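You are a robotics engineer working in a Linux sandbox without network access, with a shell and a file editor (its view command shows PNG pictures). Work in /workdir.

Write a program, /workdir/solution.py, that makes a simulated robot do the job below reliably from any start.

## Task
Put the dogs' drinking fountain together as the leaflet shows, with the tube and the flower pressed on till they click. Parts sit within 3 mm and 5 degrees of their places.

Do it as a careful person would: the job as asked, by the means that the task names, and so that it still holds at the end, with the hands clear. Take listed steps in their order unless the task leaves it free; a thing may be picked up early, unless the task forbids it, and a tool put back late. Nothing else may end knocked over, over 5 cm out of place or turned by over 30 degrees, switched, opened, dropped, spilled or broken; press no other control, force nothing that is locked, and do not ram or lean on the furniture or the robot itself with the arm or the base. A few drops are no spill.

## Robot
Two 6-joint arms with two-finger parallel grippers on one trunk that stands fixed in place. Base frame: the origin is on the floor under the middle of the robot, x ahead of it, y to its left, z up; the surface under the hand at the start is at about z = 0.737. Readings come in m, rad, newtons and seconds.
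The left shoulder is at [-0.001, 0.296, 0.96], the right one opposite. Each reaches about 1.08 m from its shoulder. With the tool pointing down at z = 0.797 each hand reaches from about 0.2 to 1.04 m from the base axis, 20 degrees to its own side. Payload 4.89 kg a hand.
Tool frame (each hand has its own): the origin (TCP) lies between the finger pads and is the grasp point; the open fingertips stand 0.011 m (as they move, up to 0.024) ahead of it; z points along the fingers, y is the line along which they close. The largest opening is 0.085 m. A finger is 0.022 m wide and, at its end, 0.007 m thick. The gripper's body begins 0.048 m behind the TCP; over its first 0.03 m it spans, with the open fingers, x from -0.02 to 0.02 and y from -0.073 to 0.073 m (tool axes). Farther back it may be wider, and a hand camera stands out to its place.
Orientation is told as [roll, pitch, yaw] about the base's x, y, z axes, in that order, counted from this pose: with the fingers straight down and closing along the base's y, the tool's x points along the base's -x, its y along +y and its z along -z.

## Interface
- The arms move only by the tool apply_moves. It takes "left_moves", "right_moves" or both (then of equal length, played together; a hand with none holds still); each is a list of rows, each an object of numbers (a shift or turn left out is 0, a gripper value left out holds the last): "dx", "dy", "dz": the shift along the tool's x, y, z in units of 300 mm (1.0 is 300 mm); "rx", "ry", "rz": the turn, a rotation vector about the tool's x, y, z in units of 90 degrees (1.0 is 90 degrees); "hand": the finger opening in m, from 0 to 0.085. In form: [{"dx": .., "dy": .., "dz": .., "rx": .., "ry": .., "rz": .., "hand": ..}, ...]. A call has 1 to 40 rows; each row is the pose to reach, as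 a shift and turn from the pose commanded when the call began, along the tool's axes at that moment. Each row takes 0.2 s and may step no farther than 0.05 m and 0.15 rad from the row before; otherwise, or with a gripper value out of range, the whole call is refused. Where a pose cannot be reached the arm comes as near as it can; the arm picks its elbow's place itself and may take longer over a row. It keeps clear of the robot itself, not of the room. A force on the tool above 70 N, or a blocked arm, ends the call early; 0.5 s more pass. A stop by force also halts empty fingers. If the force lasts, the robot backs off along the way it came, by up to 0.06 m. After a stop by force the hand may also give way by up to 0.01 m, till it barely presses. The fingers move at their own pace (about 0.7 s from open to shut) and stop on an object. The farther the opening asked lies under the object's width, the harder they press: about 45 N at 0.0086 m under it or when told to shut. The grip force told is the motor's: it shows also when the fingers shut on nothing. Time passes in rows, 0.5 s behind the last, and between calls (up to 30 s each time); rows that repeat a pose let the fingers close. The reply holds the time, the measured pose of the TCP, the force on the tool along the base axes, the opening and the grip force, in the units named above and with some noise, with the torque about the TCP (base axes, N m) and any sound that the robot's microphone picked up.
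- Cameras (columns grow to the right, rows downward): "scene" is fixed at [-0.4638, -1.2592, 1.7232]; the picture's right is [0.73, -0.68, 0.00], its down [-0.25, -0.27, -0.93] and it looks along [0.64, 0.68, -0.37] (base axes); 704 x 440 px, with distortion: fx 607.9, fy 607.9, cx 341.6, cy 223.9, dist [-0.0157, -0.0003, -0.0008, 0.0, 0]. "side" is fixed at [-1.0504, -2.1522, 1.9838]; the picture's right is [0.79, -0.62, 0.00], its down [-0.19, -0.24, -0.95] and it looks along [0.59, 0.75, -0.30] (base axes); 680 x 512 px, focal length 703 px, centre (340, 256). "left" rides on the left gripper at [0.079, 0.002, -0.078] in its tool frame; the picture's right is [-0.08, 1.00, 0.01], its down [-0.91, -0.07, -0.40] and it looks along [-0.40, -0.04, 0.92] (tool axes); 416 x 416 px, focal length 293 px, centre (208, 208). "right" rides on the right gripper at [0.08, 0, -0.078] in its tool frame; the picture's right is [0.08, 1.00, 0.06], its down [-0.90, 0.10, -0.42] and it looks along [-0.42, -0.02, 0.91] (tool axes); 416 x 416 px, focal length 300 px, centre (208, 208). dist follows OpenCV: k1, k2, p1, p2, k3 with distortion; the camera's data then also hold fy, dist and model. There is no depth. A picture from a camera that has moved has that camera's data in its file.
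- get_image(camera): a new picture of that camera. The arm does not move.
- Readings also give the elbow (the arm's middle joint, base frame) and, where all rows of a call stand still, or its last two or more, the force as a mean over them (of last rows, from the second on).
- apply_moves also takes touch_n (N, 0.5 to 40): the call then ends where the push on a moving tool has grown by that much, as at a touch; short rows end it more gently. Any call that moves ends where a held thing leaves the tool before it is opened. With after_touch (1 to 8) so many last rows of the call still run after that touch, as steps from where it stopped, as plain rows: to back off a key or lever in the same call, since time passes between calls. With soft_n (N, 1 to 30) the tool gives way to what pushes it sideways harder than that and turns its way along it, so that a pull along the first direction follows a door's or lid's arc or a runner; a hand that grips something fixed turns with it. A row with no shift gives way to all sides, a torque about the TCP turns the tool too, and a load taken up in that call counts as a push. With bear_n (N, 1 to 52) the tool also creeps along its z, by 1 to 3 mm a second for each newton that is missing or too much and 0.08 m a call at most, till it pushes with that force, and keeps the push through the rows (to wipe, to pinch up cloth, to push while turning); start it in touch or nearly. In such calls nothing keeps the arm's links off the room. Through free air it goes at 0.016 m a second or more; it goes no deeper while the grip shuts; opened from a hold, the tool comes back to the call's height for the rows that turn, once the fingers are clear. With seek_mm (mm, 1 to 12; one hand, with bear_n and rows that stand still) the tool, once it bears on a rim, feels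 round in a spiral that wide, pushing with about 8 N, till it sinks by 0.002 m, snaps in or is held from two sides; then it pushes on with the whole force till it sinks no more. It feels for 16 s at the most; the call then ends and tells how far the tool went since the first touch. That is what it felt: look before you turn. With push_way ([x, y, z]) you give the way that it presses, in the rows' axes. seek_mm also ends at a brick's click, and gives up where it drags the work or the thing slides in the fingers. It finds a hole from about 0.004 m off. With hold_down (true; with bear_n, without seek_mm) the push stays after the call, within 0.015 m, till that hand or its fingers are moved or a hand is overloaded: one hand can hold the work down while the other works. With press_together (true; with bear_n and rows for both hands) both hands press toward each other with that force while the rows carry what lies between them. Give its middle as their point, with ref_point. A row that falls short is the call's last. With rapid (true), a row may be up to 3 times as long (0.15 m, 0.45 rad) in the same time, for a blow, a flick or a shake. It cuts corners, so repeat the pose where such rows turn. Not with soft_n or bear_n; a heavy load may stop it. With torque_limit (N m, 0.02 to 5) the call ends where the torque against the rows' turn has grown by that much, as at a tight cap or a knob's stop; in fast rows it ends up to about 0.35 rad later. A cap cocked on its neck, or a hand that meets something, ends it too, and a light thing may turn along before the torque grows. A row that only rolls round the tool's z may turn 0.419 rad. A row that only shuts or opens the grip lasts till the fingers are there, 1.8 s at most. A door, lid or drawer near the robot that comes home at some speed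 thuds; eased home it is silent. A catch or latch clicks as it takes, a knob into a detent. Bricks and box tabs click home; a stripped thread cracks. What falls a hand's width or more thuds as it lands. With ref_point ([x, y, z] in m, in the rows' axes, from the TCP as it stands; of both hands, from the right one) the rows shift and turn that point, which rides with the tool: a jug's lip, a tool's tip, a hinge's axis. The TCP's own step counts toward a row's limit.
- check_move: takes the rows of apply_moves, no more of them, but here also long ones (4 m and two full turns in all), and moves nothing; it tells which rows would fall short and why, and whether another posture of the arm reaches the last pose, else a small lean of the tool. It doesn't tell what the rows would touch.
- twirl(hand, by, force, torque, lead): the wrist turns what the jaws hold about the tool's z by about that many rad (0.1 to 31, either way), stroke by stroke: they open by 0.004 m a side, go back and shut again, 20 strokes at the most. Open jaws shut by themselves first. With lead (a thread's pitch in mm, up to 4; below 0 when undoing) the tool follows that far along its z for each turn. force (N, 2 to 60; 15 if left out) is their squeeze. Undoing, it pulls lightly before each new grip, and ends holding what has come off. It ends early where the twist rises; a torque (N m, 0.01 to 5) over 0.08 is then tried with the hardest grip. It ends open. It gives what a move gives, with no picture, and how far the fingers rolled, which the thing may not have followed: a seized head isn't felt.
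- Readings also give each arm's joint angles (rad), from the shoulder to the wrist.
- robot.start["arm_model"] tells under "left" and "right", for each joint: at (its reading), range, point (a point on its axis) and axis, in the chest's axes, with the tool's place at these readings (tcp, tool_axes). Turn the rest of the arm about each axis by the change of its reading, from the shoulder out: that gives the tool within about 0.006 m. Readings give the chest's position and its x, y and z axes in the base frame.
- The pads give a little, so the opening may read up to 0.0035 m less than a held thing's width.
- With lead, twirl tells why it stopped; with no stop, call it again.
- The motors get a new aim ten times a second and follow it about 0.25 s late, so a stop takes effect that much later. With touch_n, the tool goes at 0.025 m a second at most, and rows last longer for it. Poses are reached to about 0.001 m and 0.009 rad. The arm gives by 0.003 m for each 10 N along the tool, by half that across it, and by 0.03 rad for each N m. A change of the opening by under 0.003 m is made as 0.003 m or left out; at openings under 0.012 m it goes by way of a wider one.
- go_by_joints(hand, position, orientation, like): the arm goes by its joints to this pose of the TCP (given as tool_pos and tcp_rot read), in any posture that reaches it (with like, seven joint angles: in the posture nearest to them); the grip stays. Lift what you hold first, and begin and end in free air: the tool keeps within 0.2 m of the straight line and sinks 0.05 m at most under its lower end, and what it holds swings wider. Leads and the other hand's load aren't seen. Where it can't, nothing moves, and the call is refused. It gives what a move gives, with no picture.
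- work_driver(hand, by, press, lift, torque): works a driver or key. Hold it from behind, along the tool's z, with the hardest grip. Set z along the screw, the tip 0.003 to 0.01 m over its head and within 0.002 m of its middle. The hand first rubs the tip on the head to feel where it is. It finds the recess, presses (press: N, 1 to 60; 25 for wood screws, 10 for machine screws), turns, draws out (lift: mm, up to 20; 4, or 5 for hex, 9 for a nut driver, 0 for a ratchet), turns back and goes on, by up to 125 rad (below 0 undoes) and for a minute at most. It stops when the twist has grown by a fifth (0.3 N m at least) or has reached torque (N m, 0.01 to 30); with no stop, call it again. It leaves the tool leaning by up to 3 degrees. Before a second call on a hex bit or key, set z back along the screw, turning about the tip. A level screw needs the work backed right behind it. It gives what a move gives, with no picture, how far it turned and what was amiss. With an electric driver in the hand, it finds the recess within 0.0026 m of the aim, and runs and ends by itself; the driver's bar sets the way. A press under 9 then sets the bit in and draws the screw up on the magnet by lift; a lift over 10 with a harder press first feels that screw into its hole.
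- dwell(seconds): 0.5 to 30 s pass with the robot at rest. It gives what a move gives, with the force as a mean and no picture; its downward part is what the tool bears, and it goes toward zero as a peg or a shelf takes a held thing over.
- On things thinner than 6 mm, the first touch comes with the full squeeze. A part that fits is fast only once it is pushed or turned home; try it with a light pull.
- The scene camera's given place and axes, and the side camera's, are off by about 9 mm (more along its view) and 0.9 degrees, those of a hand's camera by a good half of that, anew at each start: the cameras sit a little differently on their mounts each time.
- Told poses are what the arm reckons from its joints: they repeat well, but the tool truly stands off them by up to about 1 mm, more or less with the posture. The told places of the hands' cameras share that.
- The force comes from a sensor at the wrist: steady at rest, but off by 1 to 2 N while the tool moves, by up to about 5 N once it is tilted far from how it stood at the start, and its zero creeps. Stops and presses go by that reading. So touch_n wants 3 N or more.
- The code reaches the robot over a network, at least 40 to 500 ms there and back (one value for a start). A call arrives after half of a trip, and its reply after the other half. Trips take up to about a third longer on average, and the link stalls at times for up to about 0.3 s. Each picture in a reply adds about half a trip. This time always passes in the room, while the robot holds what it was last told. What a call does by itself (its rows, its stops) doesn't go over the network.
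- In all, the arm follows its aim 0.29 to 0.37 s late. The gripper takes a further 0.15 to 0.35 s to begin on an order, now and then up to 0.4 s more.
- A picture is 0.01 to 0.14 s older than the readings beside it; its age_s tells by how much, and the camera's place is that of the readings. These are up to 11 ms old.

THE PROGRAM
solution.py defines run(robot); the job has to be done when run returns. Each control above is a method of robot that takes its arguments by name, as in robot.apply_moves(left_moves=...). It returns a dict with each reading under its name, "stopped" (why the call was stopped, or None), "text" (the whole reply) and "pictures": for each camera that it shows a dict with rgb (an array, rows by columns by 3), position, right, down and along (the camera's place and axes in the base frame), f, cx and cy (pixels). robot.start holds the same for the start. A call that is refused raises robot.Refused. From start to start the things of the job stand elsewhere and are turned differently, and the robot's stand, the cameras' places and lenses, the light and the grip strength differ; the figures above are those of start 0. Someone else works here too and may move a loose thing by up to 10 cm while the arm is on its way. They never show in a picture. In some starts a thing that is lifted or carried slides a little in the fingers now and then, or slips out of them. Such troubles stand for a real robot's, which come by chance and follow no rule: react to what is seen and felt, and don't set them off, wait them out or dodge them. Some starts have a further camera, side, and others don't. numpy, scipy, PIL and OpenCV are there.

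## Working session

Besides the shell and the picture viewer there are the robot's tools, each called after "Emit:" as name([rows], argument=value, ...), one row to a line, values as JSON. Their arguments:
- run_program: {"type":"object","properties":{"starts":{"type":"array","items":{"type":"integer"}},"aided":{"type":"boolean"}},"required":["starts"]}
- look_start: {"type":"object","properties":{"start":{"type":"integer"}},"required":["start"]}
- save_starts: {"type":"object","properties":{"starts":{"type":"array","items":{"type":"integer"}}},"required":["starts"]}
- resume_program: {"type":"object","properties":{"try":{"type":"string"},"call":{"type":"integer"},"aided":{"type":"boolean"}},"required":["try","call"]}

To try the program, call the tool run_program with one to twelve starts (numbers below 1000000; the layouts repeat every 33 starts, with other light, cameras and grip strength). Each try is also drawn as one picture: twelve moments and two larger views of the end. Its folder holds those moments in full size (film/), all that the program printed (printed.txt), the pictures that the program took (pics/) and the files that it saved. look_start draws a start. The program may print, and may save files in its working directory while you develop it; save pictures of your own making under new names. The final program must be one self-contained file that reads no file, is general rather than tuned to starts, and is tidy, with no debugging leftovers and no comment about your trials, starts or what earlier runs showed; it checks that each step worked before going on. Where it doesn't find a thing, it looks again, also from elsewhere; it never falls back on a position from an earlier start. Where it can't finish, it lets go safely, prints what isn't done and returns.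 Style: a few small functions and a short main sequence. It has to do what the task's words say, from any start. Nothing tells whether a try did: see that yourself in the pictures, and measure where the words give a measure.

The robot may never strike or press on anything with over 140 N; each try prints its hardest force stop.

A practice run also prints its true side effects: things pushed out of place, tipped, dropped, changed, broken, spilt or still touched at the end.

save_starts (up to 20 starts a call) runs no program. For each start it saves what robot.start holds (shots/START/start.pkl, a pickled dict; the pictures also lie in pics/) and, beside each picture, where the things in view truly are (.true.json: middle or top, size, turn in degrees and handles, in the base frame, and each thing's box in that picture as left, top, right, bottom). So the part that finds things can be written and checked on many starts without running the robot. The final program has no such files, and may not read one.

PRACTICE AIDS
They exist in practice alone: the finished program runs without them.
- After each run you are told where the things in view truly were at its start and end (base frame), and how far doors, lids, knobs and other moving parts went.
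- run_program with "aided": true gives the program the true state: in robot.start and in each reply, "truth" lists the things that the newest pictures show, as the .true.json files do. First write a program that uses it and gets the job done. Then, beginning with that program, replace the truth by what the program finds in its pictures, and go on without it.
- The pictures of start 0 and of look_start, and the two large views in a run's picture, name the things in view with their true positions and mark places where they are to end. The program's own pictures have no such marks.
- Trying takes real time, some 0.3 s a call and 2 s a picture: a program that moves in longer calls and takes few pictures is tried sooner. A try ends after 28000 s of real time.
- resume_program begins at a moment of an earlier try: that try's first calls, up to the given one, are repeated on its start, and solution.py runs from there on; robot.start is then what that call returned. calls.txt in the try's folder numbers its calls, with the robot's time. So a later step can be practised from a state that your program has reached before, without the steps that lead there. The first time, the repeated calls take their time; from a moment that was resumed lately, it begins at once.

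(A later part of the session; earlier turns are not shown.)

```bash
cd /workdir && mkdir -p dev && cat > dev/truth.py <<'E'
import json,glob,pickle
def truth(s):
    T={}
    for f in sorted(glob.glob(f'/workdir/shots/{s}/pics/*.true.json')):
        for t in json.load(open(f))['things']: T[t['name']]=t
    return T
def start(s): return pickle.load(open(f'/workdir/shots/{s}/start.pkl','rb'))
E
cd dev; python3 -c "
from truth import *
for s in range(33):
    T=truth(s); d=start(s)
    print(s, d['left_tool_pos'], d['right_tool_pos'], d['left_tcp_rot'], list(d['pictures']), d['pictures']['scene']['position'], d['pictures']['scene']['rgb'].shape, d['pictures']['left']['rgb'].shape)
    for n,t in T.items(): print('    ',n,t['centre'],t['size'],t['yaw'],t['tilt'],t['foot_top_z'], {k:v for k,v in t.items() if k not in ('name','centre','size','yaw','tilt','foot_top_z','box')})
"
```

```text
0 [0.56, 0.0248, 1.0907] [0.4339, -0.4409, 1.0854] [0.0, 0.0, 0.0] ['scene', 'right', 'left', 'side'] [-0.4638 -1.2592  1.7232] (440, 704, 3) (416, 416, 3)
     fountain basin [0.839, -0.239, 0.777] [0.171, 0.171, 0.08] -98.0 0 [0.737, 0.817] {}
     fountain pump [0.817, 0.03, 0.767] [0.043, 0.043, 0.044] -174.0 0 [0.745, 0.789] {}
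     foam sleeve [0.842, 0.139, 0.757] [0.058, 0.058, 0.024] 84.0 0 [0.745, 0.769] {}
     filter holder [0.937, 0.063, 0.759] [0.156, 0.156, 0.028] -175.0 0 [0.745, 0.773] {}
     carbon cartridge [0.694, -0.533, 0.754] [0.058, 0.058, 0.018] 73.0 0 [0.745, 0.763] {}
     drinking dish [0.832, -0.474, 0.761] [0.17, 0.17, 0.032] -107.0 0 [0.745, 0.777] {}
     riser tube [0.841, -0.6, 0.786] [0.015, 0.015, 0.082] -127.0 0 [0.745, 0.827] {}
     flower spout [0.618, -0.371, 0.751] [0.054, 0.054, 0.028] 145.0 0 [0.737, 0.765] {}
1 [0.4709, 0.0517, 1.1093] [0.5506, -0.5321, 1.1126] [0.0, 0.0, -0.002] ['scene', 'right', 'left', 'side'] [-0.4236 -0.5181  1.4402] (440, 704, 3) (416, 416, 3)
     fountain basin [0.831, -0.219, 0.786] [0.171, 0.171, 0.08] -78.0 0 [0.746, 0.826] {}
     fountain pump [0.718, 0.064, 0.776] [0.043, 0.043, 0.044] 82.0 0 [0.754, 0.798] {}
     foam sleeve [0.772, 0.213, 0.766] [0.058, 0.058, 0.024] -172.0 0 [0.754, 0.778] {}
     filter holder [0.785, -0.458, 0.768] [0.156, 0.156, 0.028] -12.0 0 [0.754, 0.782] {}
     carbon cartridge [0.662, -0.506, 0.763] [0.058, 0.058, 0.018] 36.0 0 [0.754, 0.772] {}
     drinking dish [0.858, 0.115, 0.77] [0.17, 0.17, 0.032] -29.0 0 [0.754, 0.786] {}
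     riser tube [0.806, -0.584, 0.795] [0.015, 0.015, 0.082] -124.0 0 [0.754, 0.836] {}
     flower spout [0.548, -0.397, 0.76] [0.054, 0.054, 0.028] -23.0 0 [0.746, 0.774] {}
     spout parts board [0.769, -0.461, 0.755] [0.25, 0.25, 0.018] -106.0 0 [0.746, 0.764] {}
2 [0.5592, 0.0413, 1.0285] [0.4932, -0.4273, 1.086] [0.0, 0.0, 0.0] ['scene', 'right', 'left', 'side'] [-0.2328 -1.968   1.9464] (440, 704, 3) (416, 416, 3)
     fountain basin [0.802, -0.149, 0.79] [0.171, 0.171, 0.08] -97.0 0 [0.75, 0.83] {}
     fountain pump [0.696, 0.091, 0.78] [0.043, 0.043, 0.044] 72.0 0 [0.758, 0.802] {}
     foam sleeve [0.7, 0.204, 0.77] [0.058, 0.058, 0.024] -67.0 0 [0.758, 0.782] {}
     filter holder [0.809, -0.366, 0.772] [0.156, 0.156, 0.028] -89.0 0 [0.758, 0.786] {}
     carbon cartridge [0.518, -0.485, 0.759] [0.058, 0.058, 0.018] -170.0 0 [0.75, 0.768] {}
     drinking dish [0.813, 0.151, 0.774] [0.17, 0.17, 0.032] -119.0 0 [0.758, 0.79] {}
     riser tube [0.865, -0.476, 0.799] [0.015, 0.015, 0.082] -138.0 0 [0.758, 0.84] {}
     flower spout [0.642, -0.339, 0.764] [0.054, 0.054, 0.028] -103.0 0 [0.75, 0.778] {}
     pump parts board [0.785, 0.141, 0.756] [0.25, 0.25, 0.012] -92.0 0 [0.75, 0.762] {}
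3 [0.5928, 0.3737, 1.0722] [0.5447, -0.1325, 1.0645] [0.0, -0.002, 0.002] ['scene', 'right', 'left', 'side'] [-0.3151 -1.7216  1.8733] (440, 704, 3) (416, 416, 3)
     fountain basin [0.738, 0.114, 0.777] [0.171, 0.171, 0.08] 100.0 0 [0.737, 0.817] {}
     fountain pump [0.625, 0.314, 0.767] [0.043, 0.043, 0.044] 95.0 0 [0.745, 0.789] {}
     foam sleeve [0.613, 0.477, 0.757] [0.058, 0.058, 0.024] 63.0 0 [0.745, 0.769] {}
     filter holder [0.804, -0.092, 0.759] [0.156, 0.156, 0.028] -161.0 0 [0.745, 0.773] {}
     carbon cartridge [0.76, -0.203, 0.754] [0.058, 0.058, 0.018] 171.0 0 [0.745, 0.763] {}
     drinking dish [0.72, 0.403, 0.761] [0.17, 0.17, 0.032] -38.0 0 [0.745, 0.777] {}
     riser tube [0.892, -0.158, 0.786] [0.015, 0.015, 0.082] 1.0 0 [0.745, 0.827] {}
     flower spout [0.619, -0.231, 0.751] [0.054, 0.054, 0.028] -176.0 0 [0.737, 0.765] {}
     pump parts board [0.693, 0.403, 0.743] [0.25, 0.25, 0.012] -85.0 0 [0.737, 0.749] {}
     spout parts board [0.798, -0.122, 0.746] [0.25, 0.25, 0.018] -68.0 0 [0.737, 0.755] {}
4 [0.5588, -0.0446, 1.0408] [0.4742, -0.461, 1.0728] [0.002, 0.001, 0.0] ['scene', 'right', 'left', 'side'] [-0.7688 -0.6451  1.5582] (440, 704, 3) (416, 416, 3)
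     fountain basin [0.745, -0.241, 0.785] [0.171, 0.171, 0.08] -94.0 0 [0.745, 0.825] {}
     fountain pump [0.732, -0.049, 0.775] [0.043, 0.043, 0.044] 86.0 0 [0.753, 0.797] {}
     foam sleeve [0.72, 0.104, 0.765] [0.058, 0.058, 0.024] 65.0 0 [0.753, 0.777] {}
     filter holder [0.84, 0.049, 0.767] [0.156, 0.156, 0.028] 155.0 0 [0.753, 0.781] {}
     carbon cartridge [0.462, -0.504, 0.754] [0.058, 0.058, 0.018] 15.0 0 [0.745, 0.763] {}
     drinking dish [0.751, -0.475, 0.769] [0.17, 0.17, 0.032] 139.0 0 [0.753, 0.785] {}
     riser tube [0.812, -0.573, 0.794] [0.015, 0.015, 0.082] 60.0 0 [0.753, 0.835] {}
     flower spout [0.514, -0.399, 0.759] [0.054, 0.054, 0.028] 172.0 0 [0.745, 0.773] {}
     pump parts board [0.807, 0.04, 0.751] [0.25, 0.25, 0.012] -92.0 0 [0.745, 0.757] {}
     spout parts board [0.729, -0.482, 0.754] [0.25, 0.25, 0.018] -94.0 0 [0.745, 0.763] {}
5 [0.5607, 0.0046, 1.0301] [0.5427, -0.5802, 1.0971] [0.0, 0.0, 0.0] ['scene', 'right', 'left', 'side'] [-0.4934 -1.826   1.9066] (440, 704, 3) (416, 416, 3)
     fountain basin [0.793, -0.212, 0.778] [0.171, 0.171, 0.08] 149.0 0 [0.738, 0.818] {}
     fountain pump [0.829, 0.061, 0.768] [0.043, 0.043, 0.044] 18.0 0 [0.746, 0.79] {}
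     foam sleeve [0.866, 0.121, 0.758] [0.058, 0.058, 0.024] 34.0 0 [0.746, 0.77] {}
     filter holder [0.875, -0.469, 0.76] [0.156, 0.156, 0.028] -88.0 0 [0.746, 0.774] {}
     carbon cartridge [0.746, -0.534, 0.755] [0.058, 0.058, 0.018] 141.0 0 [0.746, 0.764] {}
     drinking dish [0.95, 0.009, 0.762] [0.17, 0.17, 0.032] -64.0 0 [0.746, 0.778] {}
     riser tube [0.898, -0.574, 0.787] [0.015, 0.015, 0.082] 50.0 0 [0.746, 0.828] {}
     flower spout [0.679, -0.391, 0.752] [0.054, 0.054, 0.028] 37.0 0 [0.738, 0.766] {}
6 [0.6717, 0.3058, 1.0337] [0.5235, -0.1987, 1.0113] [0.0, 0.0, 0.0] ['scene', 'right', 'left', 'side'] [-0.342  -1.7894  1.6073] (440, 704, 3) (416, 416, 3)
     fountain basin [0.832, 0.179, 0.789] [0.171, 0.171, 0.08] 103.0 0 [0.749, 0.829] {}
     fountain pump [0.67, 0.389, 0.779] [0.043, 0.043, 0.044] -118.0 0 [0.757, 0.801] {}
     foam sleeve [0.653, 0.462, 0.769] [0.058, 0.058, 0.024] -130.0 0 [0.757, 0.781] {}
     filter holder [0.84, -0.077, 0.771] [0.156, 0.156, 0.028] -136.0 0 [0.757, 0.785] {}
     carbon cartridge [0.762, -0.184, 0.766] [0.058, 0.058, 0.018] -141.0 0 [0.757, 0.775] {}
     drinking dish [0.788, 0.401, 0.773] [0.17, 0.17, 0.032] 113.0 0 [0.757, 0.789] {}
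     riser tube [0.91, -0.193, 0.798] [0.015, 0.015, 0.082] -89.0 0 [0.757, 0.839] {}
     flower spout [0.595, -0.197, 0.763] [0.054, 0.054, 0.028] -14.0 0 [0.749, 0.777] {}
     pump parts board [0.758, 0.409, 0.755] [0.25, 0.25, 0.012] -71.0 0 [0.749, 0.761] {}
     spout parts board [0.835, -0.111, 0.758] [0.25, 0.25, 0.018] -95.0 0 [0.749, 0.767] {}
     fountain leaflet [1.067, 0.233, 0.882] [0.42, 0.193, 0.265] -77.0 0 [0.749, 1.014] {}
7 [0.5242, 0.1987, 1.0422] [0.5034, -0.313, 1.0976] [0.0, 0.0, 0.0] ['scene', 'right', 'left', 'side'] [-0.0672 -1.7138  2.2389] (440, 704, 3) (416, 416, 3)
     fountain basin [0.873, -0.036, 0.771] [0.171, 0.171, 0.08] -100.0 0 [0.731, 0.811] {}
     fountain pump [0.798, 0.13, 0.761] [0.043, 0.043, 0.044] -2.0 0 [0.739, 0.783] {}
     foam sleeve [0.799, 0.252, 0.751] [0.058, 0.058, 0.024] 120.0 0 [0.739, 0.763] {}
     filter holder [0.922, 0.201, 0.753] [0.156, 0.156, 0.028] 41.0 0 [0.739, 0.767] {}
     carbon cartridge [0.837, -0.365, 0.748] [0.058, 0.058, 0.018] -89.0 0 [0.739, 0.757] {}
     drinking dish [0.951, -0.249, 0.755] [0.17, 0.17, 0.032] -30.0 0 [0.739, 0.771] {}
     riser tube [0.972, -0.369, 0.78] [0.015, 0.015, 0.082] 95.0 0 [0.739, 0.821] {}
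     flower spout [0.613, -0.265, 0.745] [0.054, 0.054, 0.028] -135.0 0 [0.731, 0.759] {}
8 [0.5583, 0.0473, 1.0653] [0.5143, -0.3831, 1.0498] [0.0, 0.0, 0.0] ['scene', 'right', 'left', 'side'] [-0.6719 -1.6107  1.784 ] (440, 704, 3) (416, 416, 3)
     fountain basin [0.917, -0.131, 0.777] [0.171, 0.171, 0.08] -21.0 0 [0.737, 0.817] {}
     fountain pump [0.842, 0.078, 0.767] [0.043, 0.043, 0.044] 151.0 0 [0.745, 0.789] {}
     foam sleeve [0.887, 0.225, 0.757] [0.058, 0.058, 0.024] -19.0 0 [0.745, 0.769] {}
     filter holder [0.878, -0.393, 0.759] [0.156, 0.156, 0.028] -109.0 0 [0.745, 0.773] {}
     carbon cartridge [0.722, -0.456, 0.754] [0.058, 0.058, 0.018] 7.0 0 [0.745, 0.763] {}
     drinking dish [0.985, 0.113, 0.761] [0.17, 0.17, 0.032] -54.0 0 [0.745, 0.777] {}
     riser tube [0.862, -0.496, 0.786] [0.015, 0.015, 0.082] -148.0 0 [0.745, 0.827] {}
     flower spout [0.642, -0.328, 0.751] [0.054, 0.054, 0.028] 62.0 0 [0.737, 0.765] {}
     spout parts board [0.828, -0.41, 0.746] [0.25, 0.25, 0.018] -119.0 0 [0.737, 0.755] {}
9 [0.5331, 0.1729, 1.07] [0.6211, -0.312, 1.0213] [0.0, 0.0, 0.0] ['scene', 'right', 'left', 'side'] [-0.8607 -0.7927  1.8938] (440, 704, 3) (416, 416, 3)
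     fountain basin [0.794, -0.029, 0.778] [0.171, 0.171, 0.08] -115.0 0 [0.738, 0.818] {}
     fountain pump [0.77, 0.165, 0.768] [0.043, 0.043, 0.044] -34.0 0 [0.746, 0.79] {}
     foam sleeve [0.835, 0.317, 0.758] [0.058, 0.058, 0.024] -176.0 0 [0.746, 0.77] {}
     filter holder [0.833, -0.263, 0.76] [0.156, 0.156, 0.028] 86.0 0 [0.746, 0.774] {}
     carbon cartridge [0.607, -0.222, 0.747] [0.058, 0.058, 0.018] -4.0 0 [0.738, 0.756] {}
     drinking dish [0.913, 0.205, 0.762] [0.17, 0.17, 0.032] 157.0 0 [0.746, 0.778] {}
     riser tube [0.825, -0.373, 0.787] [0.015, 0.015, 0.082] -35.0 0 [0.746, 0.828] {}
     flower spout [0.711, -0.208, 0.76] [0.054, 0.054, 0.028] 87.0 0 [0.746, 0.774] {}
     spout parts board [0.803, -0.265, 0.747] [0.25, 0.25, 0.018] -105.0 0 [0.738, 0.756] {}
10 [0.5362, 0.1636, 1.0106] [0.6142, -0.2788, 1.0874] [0.0, 0.0, 0.0] ['scene', 'right', 'left', 'side'] [-0.5717 -1.1729  1.6795] (440, 704, 3) (416, 416, 3)
     fountain basin [0.842, -0.002, 0.787] [0.171, 0.171, 0.08] -99.0 0 [0.747, 0.827] {}
     fountain pump [0.735, 0.183, 0.777] [0.043, 0.043, 0.044] -57.0 0 [0.755, 0.799] {}
     foam sleeve [0.772, 0.354, 0.767] [0.058, 0.058, 0.024] 67.0 0 [0.755, 0.779] {}
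     filter holder [0.89, -0.238, 0.769] [0.156, 0.156, 0.028] 3.0 0 [0.755, 0.783] {}
     carbon cartridge [0.56, -0.342, 0.756] [0.058, 0.058, 0.018] -111.0 0 [0.747, 0.765] {}
     drinking dish [0.871, 0.25, 0.771] [0.17, 0.17, 0.032] 119.0 0 [0.755, 0.787] {}
     riser tube [0.937, -0.364, 0.796] [0.015, 0.015, 0.082] 148.0 0 [0.755, 0.837] {}
     flower spout [0.647, -0.227, 0.761] [0.054, 0.054, 0.028] -71.0 0 [0.747, 0.775] {}
     pump parts board [0.84, 0.247, 0.753] [0.25, 0.25, 0.012] -103.0 0 [0.747, 0.759] {}
     spout parts board [0.855, -0.276, 0.756] [0.25, 0.25, 0.018] -96.0 0 [0.747, 0.765] {}
11 [0.531, 0.403, 1.0082] [0.5517, -0.1007, 1.0237] [0.0, 0.0, -0.002] ['scene', 'right', 'left', 'side'] [-0.4928 -0.0675  2.1931] (440, 704, 3) (416, 416, 3)
     fountain basin [0.831, 0.183, 0.788] [0.171, 0.171, 0.08] 97.0 0 [0.748, 0.828] {}
     fountain pump [0.676, 0.451, 0.778] [0.043, 0.043, 0.044] -78.0 0 [0.756, 0.8] {}
     foam sleeve [0.658, 0.537, 0.768] [0.058, 0.058, 0.024] -9.0 0 [0.756, 0.78] {}
     filter holder [0.786, 0.504, 0.77] [0.156, 0.156, 0.028] -108.0 0 [0.756, 0.784] {}
     carbon cartridge [0.551, -0.102, 0.757] [0.058, 0.058, 0.018] 30.0 0 [0.748, 0.766] {}
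     drinking dish [0.883, -0.034, 0.772] [0.17, 0.17, 0.032] 12.0 0 [0.756, 0.788] {}
     riser tube [0.92, -0.136, 0.797] [0.015, 0.015, 0.082] 4.0 0 [0.756, 0.838] {}
     flower spout [0.671, -0.079, 0.762] [0.054, 0.054, 0.028] 132.0 0 [0.748, 0.776] {}
     pump parts board [0.749, 0.483, 0.754] [0.25, 0.25, 0.012] -74.0 0 [0.748, 0.76] {}
     spout parts board [0.857, -0.059, 0.757] [0.25, 0.25, 0.018] -81.0 0 [0.748, 0.766] {}
12 [0.556, 0.07, 1.0647] [0.6436, -0.4563, 1.0559] [0.0, 0.0, 0.0] ['scene', 'right', 'left', 'side'] [-0.5511 -1.2141  1.6197] (440, 704, 3) (416, 416, 3)
     fountain basin [0.757, -0.181, 0.778] [0.171, 0.171, 0.08] -106.0 0 [0.738, 0.818] {}
     fountain pump [0.757, -0.021, 0.768] [0.043, 0.043, 0.044] -130.0 0 [0.746, 0.79] {}
     foam sleeve [0.753, 0.12, 0.758] [0.058, 0.058, 0.024] 68.0 0 [0.746, 0.77] {}
     filter holder [0.774, -0.402, 0.76] [0.156, 0.156, 0.028] 61.0 0 [0.746, 0.774] {}
     carbon cartridge [0.464, -0.335, 0.747] [0.058, 0.058, 0.018] 176.0 0 [0.738, 0.756] {}
     drinking dish [0.864, 0.031, 0.762] [0.17, 0.17, 0.032] 57.0 0 [0.746, 0.778] {}
     riser tube [0.791, -0.529, 0.787] [0.015, 0.015, 0.082] -127.0 0 [0.746, 0.828] {}
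     flower spout [0.571, -0.396, 0.752] [0.054, 0.054, 0.028] 77.0 0 [0.738, 0.766] {}
     spout parts board [0.752, -0.435, 0.747] [0.25, 0.25, 0.018] -107.0 0 [0.738, 0.756] {}
     pump parts board [0.837, 0.053, 0.744] [0.25, 0.25, 0.012] -96.0 0 [0.738, 0.75] {}
13 [0.6478, 0.291, 1.0994] [0.5353, -0.2685, 1.011] [0.0, 0.0, 0.0] ['scene', 'right', 'left', 'side'] [-1.0435 -2.1784  1.613 ] (440, 704, 3) (416, 416, 3)
     fountain basin [0.875, 0.024, 0.776] [0.171, 0.171, 0.08] -3.0 0 [0.736, 0.816] {}
     fountain pump [0.693, 0.278, 0.766] [0.043, 0.043, 0.044] -169.0 0 [0.744, 0.788] {}
     foam sleeve [0.709, 0.408, 0.756] [0.058, 0.058, 0.024] 133.0 0 [0.744, 0.768] {}
     filter holder [0.814, 0.337, 0.758] [0.156, 0.156, 0.028] 145.0 0 [0.744, 0.772] {}
     carbon cartridge [0.754, -0.295, 0.753] [0.058, 0.058, 0.018] 165.0 0 [0.744, 0.762] {}
     drinking dish [0.843, -0.206, 0.76] [0.17, 0.17, 0.032] 6.0 0 [0.744, 0.776] {}
     riser tube [0.888, -0.325, 0.785] [0.015, 0.015, 0.082] -171.0 0 [0.744, 0.826] {}
     flower spout [0.628, -0.218, 0.75] [0.054, 0.054, 0.028] -32.0 0 [0.736, 0.764] {}
     pump parts board [0.782, 0.324, 0.742] [0.25, 0.25, 0.012] -91.0 0 [0.736, 0.748] {}
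     spout parts board [0.826, -0.245, 0.745] [0.25, 0.25, 0.018] -92.0 0 [0.736, 0.754] {}
14 [0.5596, 0.03, 1.0604] [0.4636, -0.4018, 1.0564] [0.0, -0.002, 0.0] ['scene', 'right', 'left', 'side'] [ 0.2889 -0.7073  1.873 ] (440, 704, 3) (416, 416, 3)
     fountain basin [0.762, -0.154, 0.781] [0.171, 0.171, 0.08] -90.0 0 [0.741, 0.821] {}
     fountain pump [0.767, 0.063, 0.771] [0.043, 0.043, 0.044] -180.0 0 [0.749, 0.793] {}
     foam sleeve [0.786, 0.211, 0.761] [0.058, 0.058, 0.024] 16.0 0 [0.749, 0.773] {}
     filter holder [0.832, -0.396, 0.763] [0.156, 0.156, 0.028] -102.0 0 [0.749, 0.777] {}
     carbon cartridge [0.757, -0.488, 0.758] [0.058, 0.058, 0.018] 112.0 0 [0.749, 0.767] {}
     drinking dish [0.881, 0.105, 0.765] [0.17, 0.17, 0.032] -140.0 0 [0.749, 0.781] {}
     riser tube [0.907, -0.492, 0.79] [0.015, 0.015, 0.082] -103.0 0 [0.749, 0.831] {}
     flower spout [0.621, -0.412, 0.755] [0.054, 0.054, 0.028] -77.0 0 [0.741, 0.769] {}
     pump parts board [0.846, 0.111, 0.747] [0.25, 0.25, 0.012] -99.0 0 [0.741, 0.753] {}
15 [0.5377, 0.1602, 1.0883] [0.5675, -0.4231, 1.105] [0.0, 0.0, 0.0] ['scene', 'right', 'left', 'side'] [-0.4301 -0.2499  2.1921] (440, 704, 3) (416, 416, 3)
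< truncated lines 158-187 >
...05  0.1556  2.2329] (440, 704, 3) (416, 416, 3)
     fountain basin [0.762, -0.07, 0.786] [0.171, 0.171, 0.08] -77.0 0 [0.746, 0.826] {}
     fountain pump [0.731, 0.193, 0.776] [0.043, 0.043, 0.044] 80.0 0 [0.754, 0.798] {}
     foam sleeve [0.792, 0.271, 0.766] [0.058, 0.058, 0.024] -33.0 0 [0.754, 0.778] {}
     filter holder [0.805, -0.287, 0.768] [0.156, 0.156, 0.028] 8.0 0 [0.754, 0.782] {}
     carbon cartridge [0.693, -0.38, 0.763] [0.058, 0.058, 0.018] -169.0 0 [0.754, 0.772] {}
     drinking dish [0.869, 0.171, 0.77] [0.17, 0.17, 0.032] 54.0 0 [0.754, 0.786] {}
     riser tube [0.818, -0.435, 0.795] [0.015, 0.015, 0.082] -17.0 0 [0.754, 0.836] {}
     flower spout [0.56, -0.29, 0.76] [0.054, 0.054, 0.028] 175.0 0 [0.746, 0.774] {}
     spout parts board [0.763, -0.326, 0.755] [0.25, 0.25, 0.018] -93.0 0 [0.746, 0.764] {}
     pump parts board [0.827, 0.169, 0.752] [0.25, 0.25, 0.012] -119.0 0 [0.746, 0.758] {}
19 [0.5673, 0.3725, 1.0497] [0.596, -0.108, 1.0107] [0.0, 0.0, 0.0] ['scene', 'right', 'left', 'side'] [ 0.1684 -0.3222  2.1155] (440, 704, 3) (416, 416, 3)
     fountain basin [0.843, 0.217, 0.773] [0.171, 0.171, 0.08] -100.0 0 [0.733, 0.813] {}
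     fountain pump [0.678, 0.414, 0.763] [0.043, 0.043, 0.044] 103.0 0 [0.741, 0.785] {}
     foam sleeve [0.692, 0.541, 0.753] [0.058, 0.058, 0.024] -32.0 0 [0.741, 0.765] {}
     filter holder [0.792, 0.46, 0.755] [0.156, 0.156, 0.028] -10.0 0 [0.741, 0.769] {}
     carbon cartridge [0.595, -0.062, 0.742] [0.058, 0.058, 0.018] -169.0 0 [0.733, 0.751] {}
     drinking dish [0.855, -0.048, 0.757] [0.17, 0.17, 0.032] 155.0 0 [0.741, 0.773] {}
     riser tube [0.952, -0.127, 0.782] [0.015, 0.015, 0.082] -142.0 0 [0.741, 0.823] {}
     flower spout [0.728, -0.046, 0.755] [0.054, 0.054, 0.028] -87.0 0 [0.741, 0.769] {}
     spout parts board [0.833, -0.075, 0.742] [0.25, 0.25, 0.018] -63.0 0 [0.733, 0.751] {}
     pump parts board [0.765, 0.467, 0.739] [0.25, 0.25, 0.012] -87.0 0 [0.733, 0.745] {}
20 [0.5308, 0.1786, 1.0963] [0.4957, -0.2616, 1.0928] [0.0, 0.0, 0.0] ['scene', 'right', 'left', 'side'] [ 0.1605 -0.3964  2.2035] (440, 704, 3) (416, 416, 3)
     fountain basin [0.805, 0.055, 0.786] [0.171, 0.171, 0.08] -87.0 0 [0.746, 0.826] {}
     fountain pump [0.699, 0.215, 0.776] [0.043, 0.043, 0.044] 59.0 0 [0.754, 0.798] {}
     foam sleeve [0.691, 0.319, 0.766] [0.058, 0.058, 0.024] -134.0 0 [0.754, 0.778] {}
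     filter holder [0.819, 0.313, 0.768] [0.156, 0.156, 0.028] 106.0 0 [0.754, 0.782] {}
     carbon cartridge [0.639, -0.229, 0.755] [0.058, 0.058, 0.018] 34.0 0 [0.746, 0.764] {}
     drinking dish [0.845, -0.17, 0.77] [0.17, 0.17, 0.032] 89.0 0 [0.754, 0.786] {}
     riser tube [0.911, -0.273, 0.795] [0.015, 0.015, 0.082] -88.0 0 [0.754, 0.836] {}
     flower spout [0.659, -0.326, 0.76] [0.054, 0.054, 0.028] 67.0 0 [0.746, 0.774] {}
     pump parts board [0.779, 0.303, 0.752] [0.25, 0.25, 0.012] -85.0 0 [0.746, 0.758] {}
21 [0.5601, 0.0066, 1.0435] [0.4951, -0.5156, 1.074] [0.0, 0.0, 0.0] ['scene', 'right', 'left', 'side'] [-0.7691 -1.7185  1.7007] (440, 704, 3) (416, 416, 3)
     fountain basin [0.72, -0.209, 0.782] [0.171, 0.171, 0.08] -91.0 0 [0.742, 0.822] {}
     fountain pump [0.763, 0.003, 0.772] [0.043, 0.043, 0.044] 169.0 0 [0.75, 0.794] {}
     foam sleeve [0.814, 0.107, 0.762] [0.058, 0.058, 0.024] -12.0 0 [0.75, 0.774] {}
     filter holder [0.909, 0.018, 0.764] [0.156, 0.156, 0.028] 80.0 0 [0.75, 0.778] {}
     carbon cartridge [0.67, -0.54, 0.759] [0.058, 0.058, 0.018] 47.0 0 [0.75, 0.768] {}
     drinking dish [0.773, -0.429, 0.766] [0.17, 0.17, 0.032] -7.0 0 [0.75, 0.782] {}
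     riser tube [0.847, -0.55, 0.791] [0.015, 0.015, 0.082] -61.0 0 [0.75, 0.832] {}
     flower spout [0.486, -0.452, 0.756] [0.054, 0.054, 0.028] -177.0 0 [0.742, 0.77] {}
     spout parts board [0.751, -0.468, 0.751] [0.25, 0.25, 0.018] -88.0 0 [0.742, 0.76] {}
     pump parts board [0.869, 0.023, 0.748] [0.25, 0.25, 0.012] -111.0 0 [0.742, 0.754] {}
22 [0.5372, 0.158, 1.0524] [0.6188, -0.3112, 1.0714] [-0.002, 0.002, 0.004] ['scene', 'right', 'left', 'side'] [-0.9447 -1.591   1.8559] (440, 704, 3) (416, 416, 3)
     fountain basin [0.856, -0.048, 0.786] [0.171, 0.171, 0.08] 15.0 0 [0.746, 0.826] {}
     fountain pump [0.727, 0.202, 0.776] [0.043, 0.043, 0.044] -70.0 0 [0.754, 0.798] {}
     foam sleeve [0.742, 0.283, 0.766] [0.058, 0.058, 0.024] -111.0 0 [0.754, 0.778] {}
     filter holder [0.845, 0.202, 0.768] [0.156, 0.156, 0.028] -100.0 0 [0.754, 0.782] {}
     carbon cartridge [0.639, -0.377, 0.755] [0.058, 0.058, 0.018] -25.0 0 [0.746, 0.764] {}
     drinking dish [0.85, -0.286, 0.77] [0.17, 0.17, 0.032] -162.0 0 [0.754, 0.786] {}
     riser tube [0.935, -0.374, 0.795] [0.015, 0.015, 0.082] 143.0 0 [0.754, 0.836] {}
     flower spout [0.645, -0.237, 0.76] [0.054, 0.054, 0.028] -16.0 0 [0.746, 0.774] {}
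     spout parts board [0.84, -0.297, 0.755] [0.25, 0.25, 0.018] -86.0 0 [0.746, 0.764] {}
     pump parts board [0.82, 0.218, 0.752] [0.25, 0.25, 0.012] -87.0 0 [0.746, 0.758] {}
23 [0.6485, 0.0445, 1.0042] [0.4847, -0.4594, 1.0967] [0.0, 0.0, 0.0] ['scene', 'right', 'left', 'side'] [-0.1011 -1.5001  1.6487] (440, 704, 3) (416, 416, 3)
     fountain basin [0.836, -0.206, 0.77] [0.171, 0.171, 0.08] -99.0 0 [0.73, 0.81] {}
     fountain pump [0.772, -0.001, 0.76] [0.043, 0.043, 0.044] 23.0 0 [0.738, 0.782] {}
     foam sleeve [0.828, 0.134, 0.75] [0.058, 0.058, 0.024] -73.0 0 [0.738, 0.762] {}
     filter holder [0.839, -0.399, 0.752] [0.156, 0.156, 0.028] -132.0 0 [0.738, 0.766] {}
     carbon cartridge [0.744, -0.546, 0.747] [0.058, 0.058, 0.018] 129.0 0 [0.738, 0.756] {}
     drinking dish [0.929, 0.03, 0.754] [0.17, 0.17, 0.032] 42.0 0 [0.738, 0.77] {}
     riser tube [0.865, -0.519, 0.779] [0.015, 0.015, 0.082] 106.0 0 [0.738, 0.82] {}
     flower spout [0.574, -0.421, 0.744] [0.054, 0.054, 0.028] 133.0 0 [0.73, 0.758] {}
     pump parts board [0.882, 0.022, 0.736] [0.25, 0.25, 0.012] -111.0 0 [0.73, 0.742] {}
24 [0.5984, 0.0916, 1.0774] [0.6007, -0.4498, 1.0497] [0.0, 0.0, 0.002] ['scene', 'right', 'left', 'side'] [-0.6294 -1.721   1.7655] (440, 704, 3) (416, 416, 3)
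     fountain basin [0.758, -0.158, 0.786] [0.171, 0.171, 0.08] 165.0 0 [0.746, 0.826] {}
     fountain pump [0.833, 0.035, 0.776] [0.043, 0.043, 0.044] -112.0 0 [0.754, 0.798] {}
     foam sleeve [0.82, 0.168, 0.766] [0.058, 0.058, 0.024] 0.0 0 [0.754, 0.778] {}
     filter holder [0.946, 0.106, 0.768] [0.156, 0.156, 0.028] 58.0 0 [0.754, 0.782] {}
     carbon cartridge [0.551, -0.38, 0.756] [0.058, 0.058, 0.018] -10.0 0 [0.747, 0.765] {}
     drinking dish [0.839, -0.371, 0.77] [0.17, 0.17, 0.032] 19.0 0 [0.754, 0.786] {}
     riser tube [0.889, -0.518, 0.795] [0.015, 0.015, 0.082] 58.0 0 [0.754, 0.836] {}
     flower spout [0.72, -0.408, 0.768] [0.054, 0.054, 0.028] 27.0 0 [0.754, 0.782] {}
     spout parts board [0.809, -0.418, 0.755] [0.25, 0.25, 0.018] -81.0 0 [0.746, 0.764] {}
25 [0.589, 0.1704, 1.0463] [0.5968, -0.2721, 1.0977] [0.0, 0.0, 0.0] ['scene', 'right', 'left', 'side'] [ 0.2378 -0.4509  2.1196] (440, 704, 3) (416, 416, 3)
     fountain basin [0.777, -0.026, 0.781] [0.171, 0.171, 0.08] -63.0 0 [0.741, 0.821] {}
     fountain pump [0.728, 0.181, 0.771] [0.043, 0.043, 0.044] -46.0 0 [0.749, 0.793] {}
     foam sleeve [0.733, 0.284, 0.761] [0.058, 0.058, 0.024] -20.0 0 [0.749, 0.773] {}
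     filter holder [0.856, 0.27, 0.763] [0.156, 0.156, 0.028] -30.0 0 [0.749, 0.777] {}
     carbon cartridge [0.585, -0.294, 0.75] [0.058, 0.058, 0.018] 48.0 0 [0.741, 0.759] {}
     drinking dish [0.863, -0.256, 0.765] [0.17, 0.17, 0.032] 68.0 0 [0.749, 0.781] {}
     riser tube [0.949, -0.357, 0.79] [0.015, 0.015, 0.082] 5.0 0 [0.749, 0.831] {}
     flower spout [0.675, -0.303, 0.755] [0.054, 0.054, 0.028] -109.0 0 [0.741, 0.769] {}
     pump parts board [0.823, 0.251, 0.747] [0.25, 0.25, 0.012] -88.0 0 [0.741, 0.753] {}
     spout parts board [0.845, -0.281, 0.75] [0.25, 0.25, 0.018] -77.0 0 [0.741, 0.759] {}
26 [0.5885, 0.3321, 1.0619] [0.5894, -0.2747, 1.0813] [0.0, -0.002, 0.0] ['scene', 'right', 'left', 'side'] [0.0048 0.0056 1.4963] (440, 704, 3) (416, 416, 3)
     fountain basin [0.804, 0.078, 0.774] [0.171, 0.171, 0.08] 35.0 0 [0.734, 0.814] {}
     fountain pump [0.616, 0.33, 0.764] [0.043, 0.043, 0.044] 86.0 0 [0.742, 0.786] {}
     foam sleeve [0.662, 0.415, 0.754] [0.058, 0.058, 0.024] -104.0 0 [0.742, 0.766] {}
     filter holder [0.744, 0.308, 0.756] [0.156, 0.156, 0.028] -1.0 0 [0.742, 0.77] {}
     carbon cartridge [0.767, -0.243, 0.751] [0.058, 0.058, 0.018] -85.0 0 [0.742, 0.76] {}
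     drinking dish [0.844, -0.142, 0.758] [0.17, 0.17, 0.032] -177.0 0 [0.742, 0.774] {}
     riser tube [0.925, -0.243, 0.783] [0.015, 0.015, 0.082] -172.0 0 [0.742, 0.824] {}
     flower spout [0.55, -0.151, 0.748] [0.054, 0.054, 0.028] 53.0 0 [0.734, 0.762] {}
     pump parts board [0.719, 0.341, 0.74] [0.25, 0.25, 0.012] -105.0 0 [0.734, 0.746] {}
     spout parts board [0.834, -0.161, 0.743] [0.25, 0.25, 0.018] -86.0 0 [0.734, 0.752] {}
27 [0.5496, 0.1099, 1.0505] [0.5678, -0.4022, 1.0553] [0.0, 0.002, -0.002] ['scene', 'right', 'left', 'side'] [-0.6545 -0.718   1.5262] (440, 704, 3) (416, 416, 3)
     fountain basin [0.892, -0.213, 0.786] [0.171, 0.171, 0.08] -104.0 0 [0.746, 0.826] {}
     fountain pump [0.783, 0.041, 0.776] [0.043, 0.043, 0.044] -32.0 0 [0.754, 0.798] {}
     foam sleeve [0.774, 0.116, 0.766] [0.058, 0.058, 0.024] 96.0 0 [0.754, 0.778] {}
     filter holder [0.874, -0.423, 0.768] [0.156, 0.156, 0.028] 82.0 0 [0.754, 0.782] {}
     carbon cartridge [0.641, -0.413, 0.755] [0.058, 0.058, 0.018] 91.0 0 [0.746, 0.764] {}
     drinking dish [0.91, 0.087, 0.77] [0.17, 0.17, 0.032] 41.0 0 [0.754, 0.786] {}
     riser tube [0.894, -0.55, 0.795] [0.015, 0.015, 0.082] -124.0 0 [0.754, 0.836] {}
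     flower spout [0.756, -0.402, 0.768] [0.054, 0.054, 0.028] 10.0 0 [0.754, 0.782] {}
     spout parts board [0.835, -0.443, 0.755] [0.25, 0.25, 0.018] -91.0 0 [0.746, 0.764] {}
     pump parts board [0.873, 0.064, 0.752] [0.25, 0.25, 0.012] -80.0 0 [0.746, 0.758] {}
28 [0.5489, 0.1118, 1.0927] [0.6501, -0.3519, 1.0951] [-0.002, 0.002, -0.002] ['scene', 'right', 'left', 'side'] [-0.6421 -1.0979  1.7428] (440, 704, 3) (416, 416, 3)
     fountain basin [0.883, -0.118, 0.771] [0.171, 0.171, 0.08] -107.0 0 [0.731, 0.811] {}
     fountain pump [0.792, 0.079, 0.761] [0.043, 0.043, 0.044] -61.0 0 [0.739, 0.783] {}
     foam sleeve [0.807, 0.246, 0.751] [0.058, 0.058, 0.024] 154.0 0 [0.739, 0.763] {}
     filter holder [0.912, 0.139, 0.753] [0.156, 0.156, 0.028] 72.0 0 [0.739, 0.767] {}
     carbon cartridge [0.581, -0.321, 0.74] [0.058, 0.058, 0.018] 25.0 0 [0.731, 0.749] {}
     drinking dish [0.839, -0.341, 0.755] [0.17, 0.17, 0.032] -123.0 0 [0.739, 0.771] {}
     riser tube [0.86, -0.458, 0.78] [0.015, 0.015, 0.082] -129.0 0 [0.739, 0.821] {}
     flower spout [0.633, -0.422, 0.745] [0.054, 0.054, 0.028] 165.0 0 [0.731, 0.759] {}
     spout parts board [0.818, -0.363, 0.74] [0.25, 0.25, 0.018] -94.0 0 [0.731, 0.749] {}
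29 [0.5599, -0.0281, 1.0365] [0.5282, -0.4489, 1.0248] [0.0, 0.0, 0.0] ['scene', 'right', 'left', 'side'] [-0.8647 -1.6469  1.596 ] (440, 704, 3) (416, 416, 3)
     fountain basin [0.873, -0.276, 0.784] [0.171, 0.171, 0.08] -106.0 0 [0.744, 0.824] {}
     fountain pump [0.819, -0.025, 0.774] [0.043, 0.043, 0.044] 12.0 0 [0.752, 0.796] {}
     foam sleeve [0.923, 0.087, 0.764] [0.058, 0.058, 0.024] 177.0 0 [0.752, 0.776] {}
     filter holder [0.947, -0.052, 0.766] [0.156, 0.156, 0.028] -108.0 0 [0.752, 0.78] {}
     carbon cartridge [0.726, -0.569, 0.761] [0.058, 0.058, 0.018] -10.0 0 [0.752, 0.77] {}
     drinking dish [0.855, -0.535, 0.768] [0.17, 0.17, 0.032] -83.0 0 [0.752, 0.784] {}
     riser tube [0.888, -0.645, 0.793] [0.015, 0.015, 0.082] -146.0 0 [0.752, 0.834] {}
     flower spout [0.637, -0.415, 0.758] [0.054, 0.054, 0.028] -61.0 0 [0.744, 0.772] {}
     spout parts board [0.84, -0.539, 0.753] [0.25, 0.25, 0.018] -115.0 0 [0.744, 0.762] {}
30 [0.5984, 0.1224, 1.0971] [0.6891, -0.4084, 1.008] [0.0, -0.002, 0.0] ['scene', 'right', 'left', 'side'] [ 0.0015 -0.0031  1.4956] (440, 704, 3) (416, 416, 3)
     fountain basin [0.751, -0.06, 0.787] [0.171, 0.171, 0.08] -12.0 0 [0.747, 0.827] {}
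     fountain pump [0.746, 0.127, 0.777] [0.043, 0.043, 0.044] 107.0 0 [0.755, 0.799] {}
     foam sleeve [0.759, 0.287, 0.767] [0.058, 0.058, 0.024] 36.0 0 [0.755, 0.779] {}
     filter holder [0.818, -0.282, 0.769] [0.156, 0.156, 0.028] -148.0 0 [0.755, 0.783] {}
     carbon cartridge [0.713, -0.423, 0.764] [0.058, 0.058, 0.018] 142.0 0 [0.755, 0.773] {}
     drinking dish [0.852, 0.196, 0.771] [0.17, 0.17, 0.032] -110.0 0 [0.755, 0.787] {}
     riser tube [0.858, -0.386, 0.796] [0.015, 0.015, 0.082] -41.0 0 [0.755, 0.837] {}
     flower spout [0.495, -0.232, 0.761] [0.054, 0.054, 0.028] -42.0 0 [0.747, 0.775] {}
     spout parts board [0.791, -0.326, 0.756] [0.25, 0.25, 0.018] -82.0 0 [0.747, 0.765] {}
     pump parts board [0.821, 0.202, 0.753] [0.25, 0.25, 0.012] -94.0 0 [0.747, 0.759] {}
31 [0.4086, 0.586, 1.0365] [0.5467, -0.3331, 1.0321] [0.0, 0.0, 0.0] ['scene', 'right', 'left', 'side'] [-1.5136 -1.8828  1.7624] (440, 704, 3) (416, 416, 3)
     fountain basin [0.822, -0.019, 0.784] [0.171, 0.171, 0.08] -105.0 0 [0.744, 0.824] {}
     fountain pump [0.826, 0.18, 0.774] [0.043, 0.043, 0.044] 71.0 0 [0.752, 0.796] {}
     foam sleeve [0.837, 0.323, 0.764] [0.058, 0.058, 0.024] 115.0 0 [0.752, 0.776] {}
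     filter holder [0.9, -0.235, 0.766] [0.156, 0.156, 0.028] 157.0 0 [0.752, 0.78] {}
     carbon cartridge [0.672, -0.312, 0.754] [0.058, 0.058, 0.018] 90.0 0 [0.745, 0.763] {}
     drinking dish [0.939, 0.24, 0.768] [0.17, 0.17, 0.032] 39.0 0 [0.752, 0.784] {}
     riser tube [0.963, -0.315, 0.793] [0.015, 0.015, 0.082] -156.0 0 [0.752, 0.834] {}
     flower spout [0.672, -0.229, 0.758] [0.054, 0.054, 0.028] -10.0 0 [0.744, 0.772] {}
     spout parts board [0.884, -0.251, 0.753] [0.25, 0.25, 0.018] -75.0 0 [0.744, 0.762] {}
32 [0.5591, -0.0384, 1.0325] [0.4807, -0.6491, 1.0689] [0.002, 0.0, 0.002] ['scene', 'right', 'left', 'side'] [-0.7591 -0.6632  1.6976] (440, 704, 3) (416, 416, 3)
     fountain basin [0.876, -0.296, 0.776] [0.171, 0.171, 0.08] -23.0 0 [0.736, 0.816] {}
     fountain pump [0.874, -0.013, 0.766] [0.043, 0.043, 0.044] 64.0 0 [0.744, 0.788] {}
     foam sleeve [0.846, -0.104, 0.756] [0.058, 0.058, 0.024] 4.0 0 [0.744, 0.768] {}
     filter holder [0.969, -0.083, 0.758] [0.156, 0.156, 0.028] -38.0 0 [0.744, 0.772] {}
     carbon cartridge [0.529, -0.468, 0.745] [0.058, 0.058, 0.018] -110.0 0 [0.736, 0.754] {}
     drinking dish [0.793, -0.554, 0.76] [0.17, 0.17, 0.032] 101.0 0 [0.744, 0.776] {}
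     riser tube [0.834, -0.678, 0.785] [0.015, 0.015, 0.082] -104.0 0 [0.744, 0.826] {}
     flower spout [0.675, -0.51, 0.758] [0.054, 0.054, 0.028] 33.0 0 [0.744, 0.772] {}
     spout parts board [0.77, -0.57, 0.745] [0.25, 0.25, 0.018] -96.0 0 [0.736, 0.754] {}
```

```bash
cd /workdir/dev; python3 -c "
from truth import *
from PIL import Image
import numpy as np
ims=[start(s)['pictures']['scene']['rgb'] for s in (26,30,14,19)]
Image.fromarray(np.vstack([np.hstack(ims[:2]),np.hstack(ims[2:])])).save('m.png')
"
```

```text
(no output)
```

View /workdir/dev/m.png

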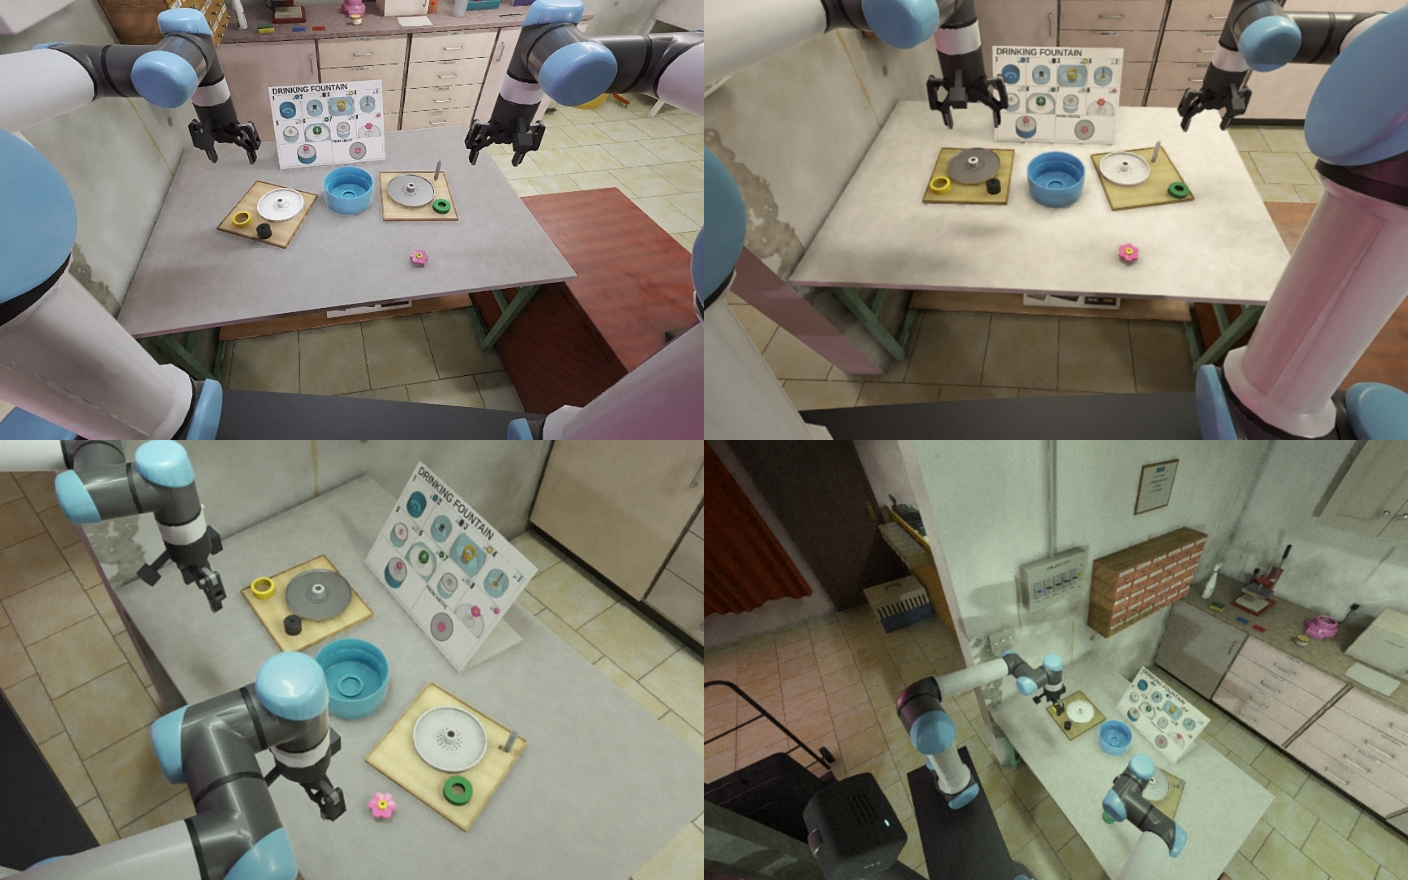

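```bash
cd /workdir/dev; cat > lib0.py <<'E'
import numpy as np, cv2, pickle
from scipy.spatial.transform import Rotation as Rot
DOWN = np.diag([-1.0, 1.0, -1.0])
def rz(a): return Rot.from_euler('z', a).as_matrix()
def ry(a): return Rot.from_euler('y', a).as_matrix()
class Arm:
    def __init__(s, robot, side):
        s.robot, s.side = robot, side
        s.take(robot.start)
        pic = robot.start['pictures'].get(side) or robot.get_image(camera=side)['pictures'][side]
        s.cam_p = s.R.T @ (np.array(pic['position']) - s.p)
        s.cam_R = s.R.T @ np.array([pic['right'], pic['down'], pic['along']]).T
    def take(s, r):
        s.r = r
        s.p = np.array(r[s.side + '_tool_pos'])
        s.R = Rot.from_euler('xyz', r[s.side + '_tcp_rot']).as_matrix() @ DOWN
        s.gap = r[s.side + '_finger_gap']; s.F = np.array(r[s.side + '_force'])
        return r
    def rows(s, p, R=None, hand=None, step=0.045, turn=0.14):
        d = s.R.T @ (np.array(p) - s.p)
        w = np.zeros(3) if R is None else Rot.from_matrix(s.R.T @ R).as_rotvec()
        n = int(max(1, np.ceil(np.linalg.norm(d) / step), np.ceil(np.linalg.norm(w) / turn)))
        out = []
        for i in range(1, n + 1):
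            row = dict(zip(('dx', 'dy', 'dz', 'rx', 'ry', 'rz'), map(float, np.r_[d / 0.3, w / (np.pi / 2)] * i / n)))
            if hand is not None: row['hand'] = hand
            out.append(row)
        return out
    def play(s, rows, **k):
        return s.take(s.robot.apply_moves(**{s.side + '_moves': rows}, **k))
    def go(s, p, R=None, hand=None, step=0.045, **k):
        return s.play(s.rows(p, R, hand, step), **k)
    def view(s, target, dist, R):
        along = R @ s.cam_R[:, 2]
        p = np.array(target) - dist * along - R @ s.cam_p
        r = s.go(p, R)
        print('view err', np.round(s.p - p, 4), r['stopped'], list(r['pictures']))
        return r
    def snap(s):
        return s.robot.get_image(camera=s.side)['pictures'][s.side]
E
cat > ex1.py <<'E'
def run(robot):
    T = {t['name']: t for t in robot.start['truth']} if isinstance(robot.start['truth'], list) else robot.start['truth']
    print(T)
    L, Rr = Arm(robot, 'left'), Arm(robot, 'right')
    b = np.array(T['fountain basin']['centre'])
    a = np.radians(-8); u = np.array([np.cos(a), np.sin(a), 0]); v = np.array([-u[1], u[0], 0])
    c = b + 0.215 * u; c[2] = 0.87
    up = u * np.sin(0.47) + np.array([0, 0, np.cos(0.47)])
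    r = L.go([0.5, 0.3, 1.1])
    print(r['text'], list(r))
    R = rz(a) @ ry(-0.55) @ DOWN
    Rr.view(c, 0.36, R); r=robot.get_image(camera='right'); print(r['text'], list(r), r.get('truth'))
    for j in (0.075, -0.01):
        for i in (-0.15, -0.05, 0.05, 0.15)[::1 if j>0 else -1]:
            Rr.view(c + v * i + up * j, 0.17, R); Rr.snap()
    Rr.view(c, 0.36, R)
E
cat lib0.py ex1.py > ../solution.py
```

```text
(no output)
```

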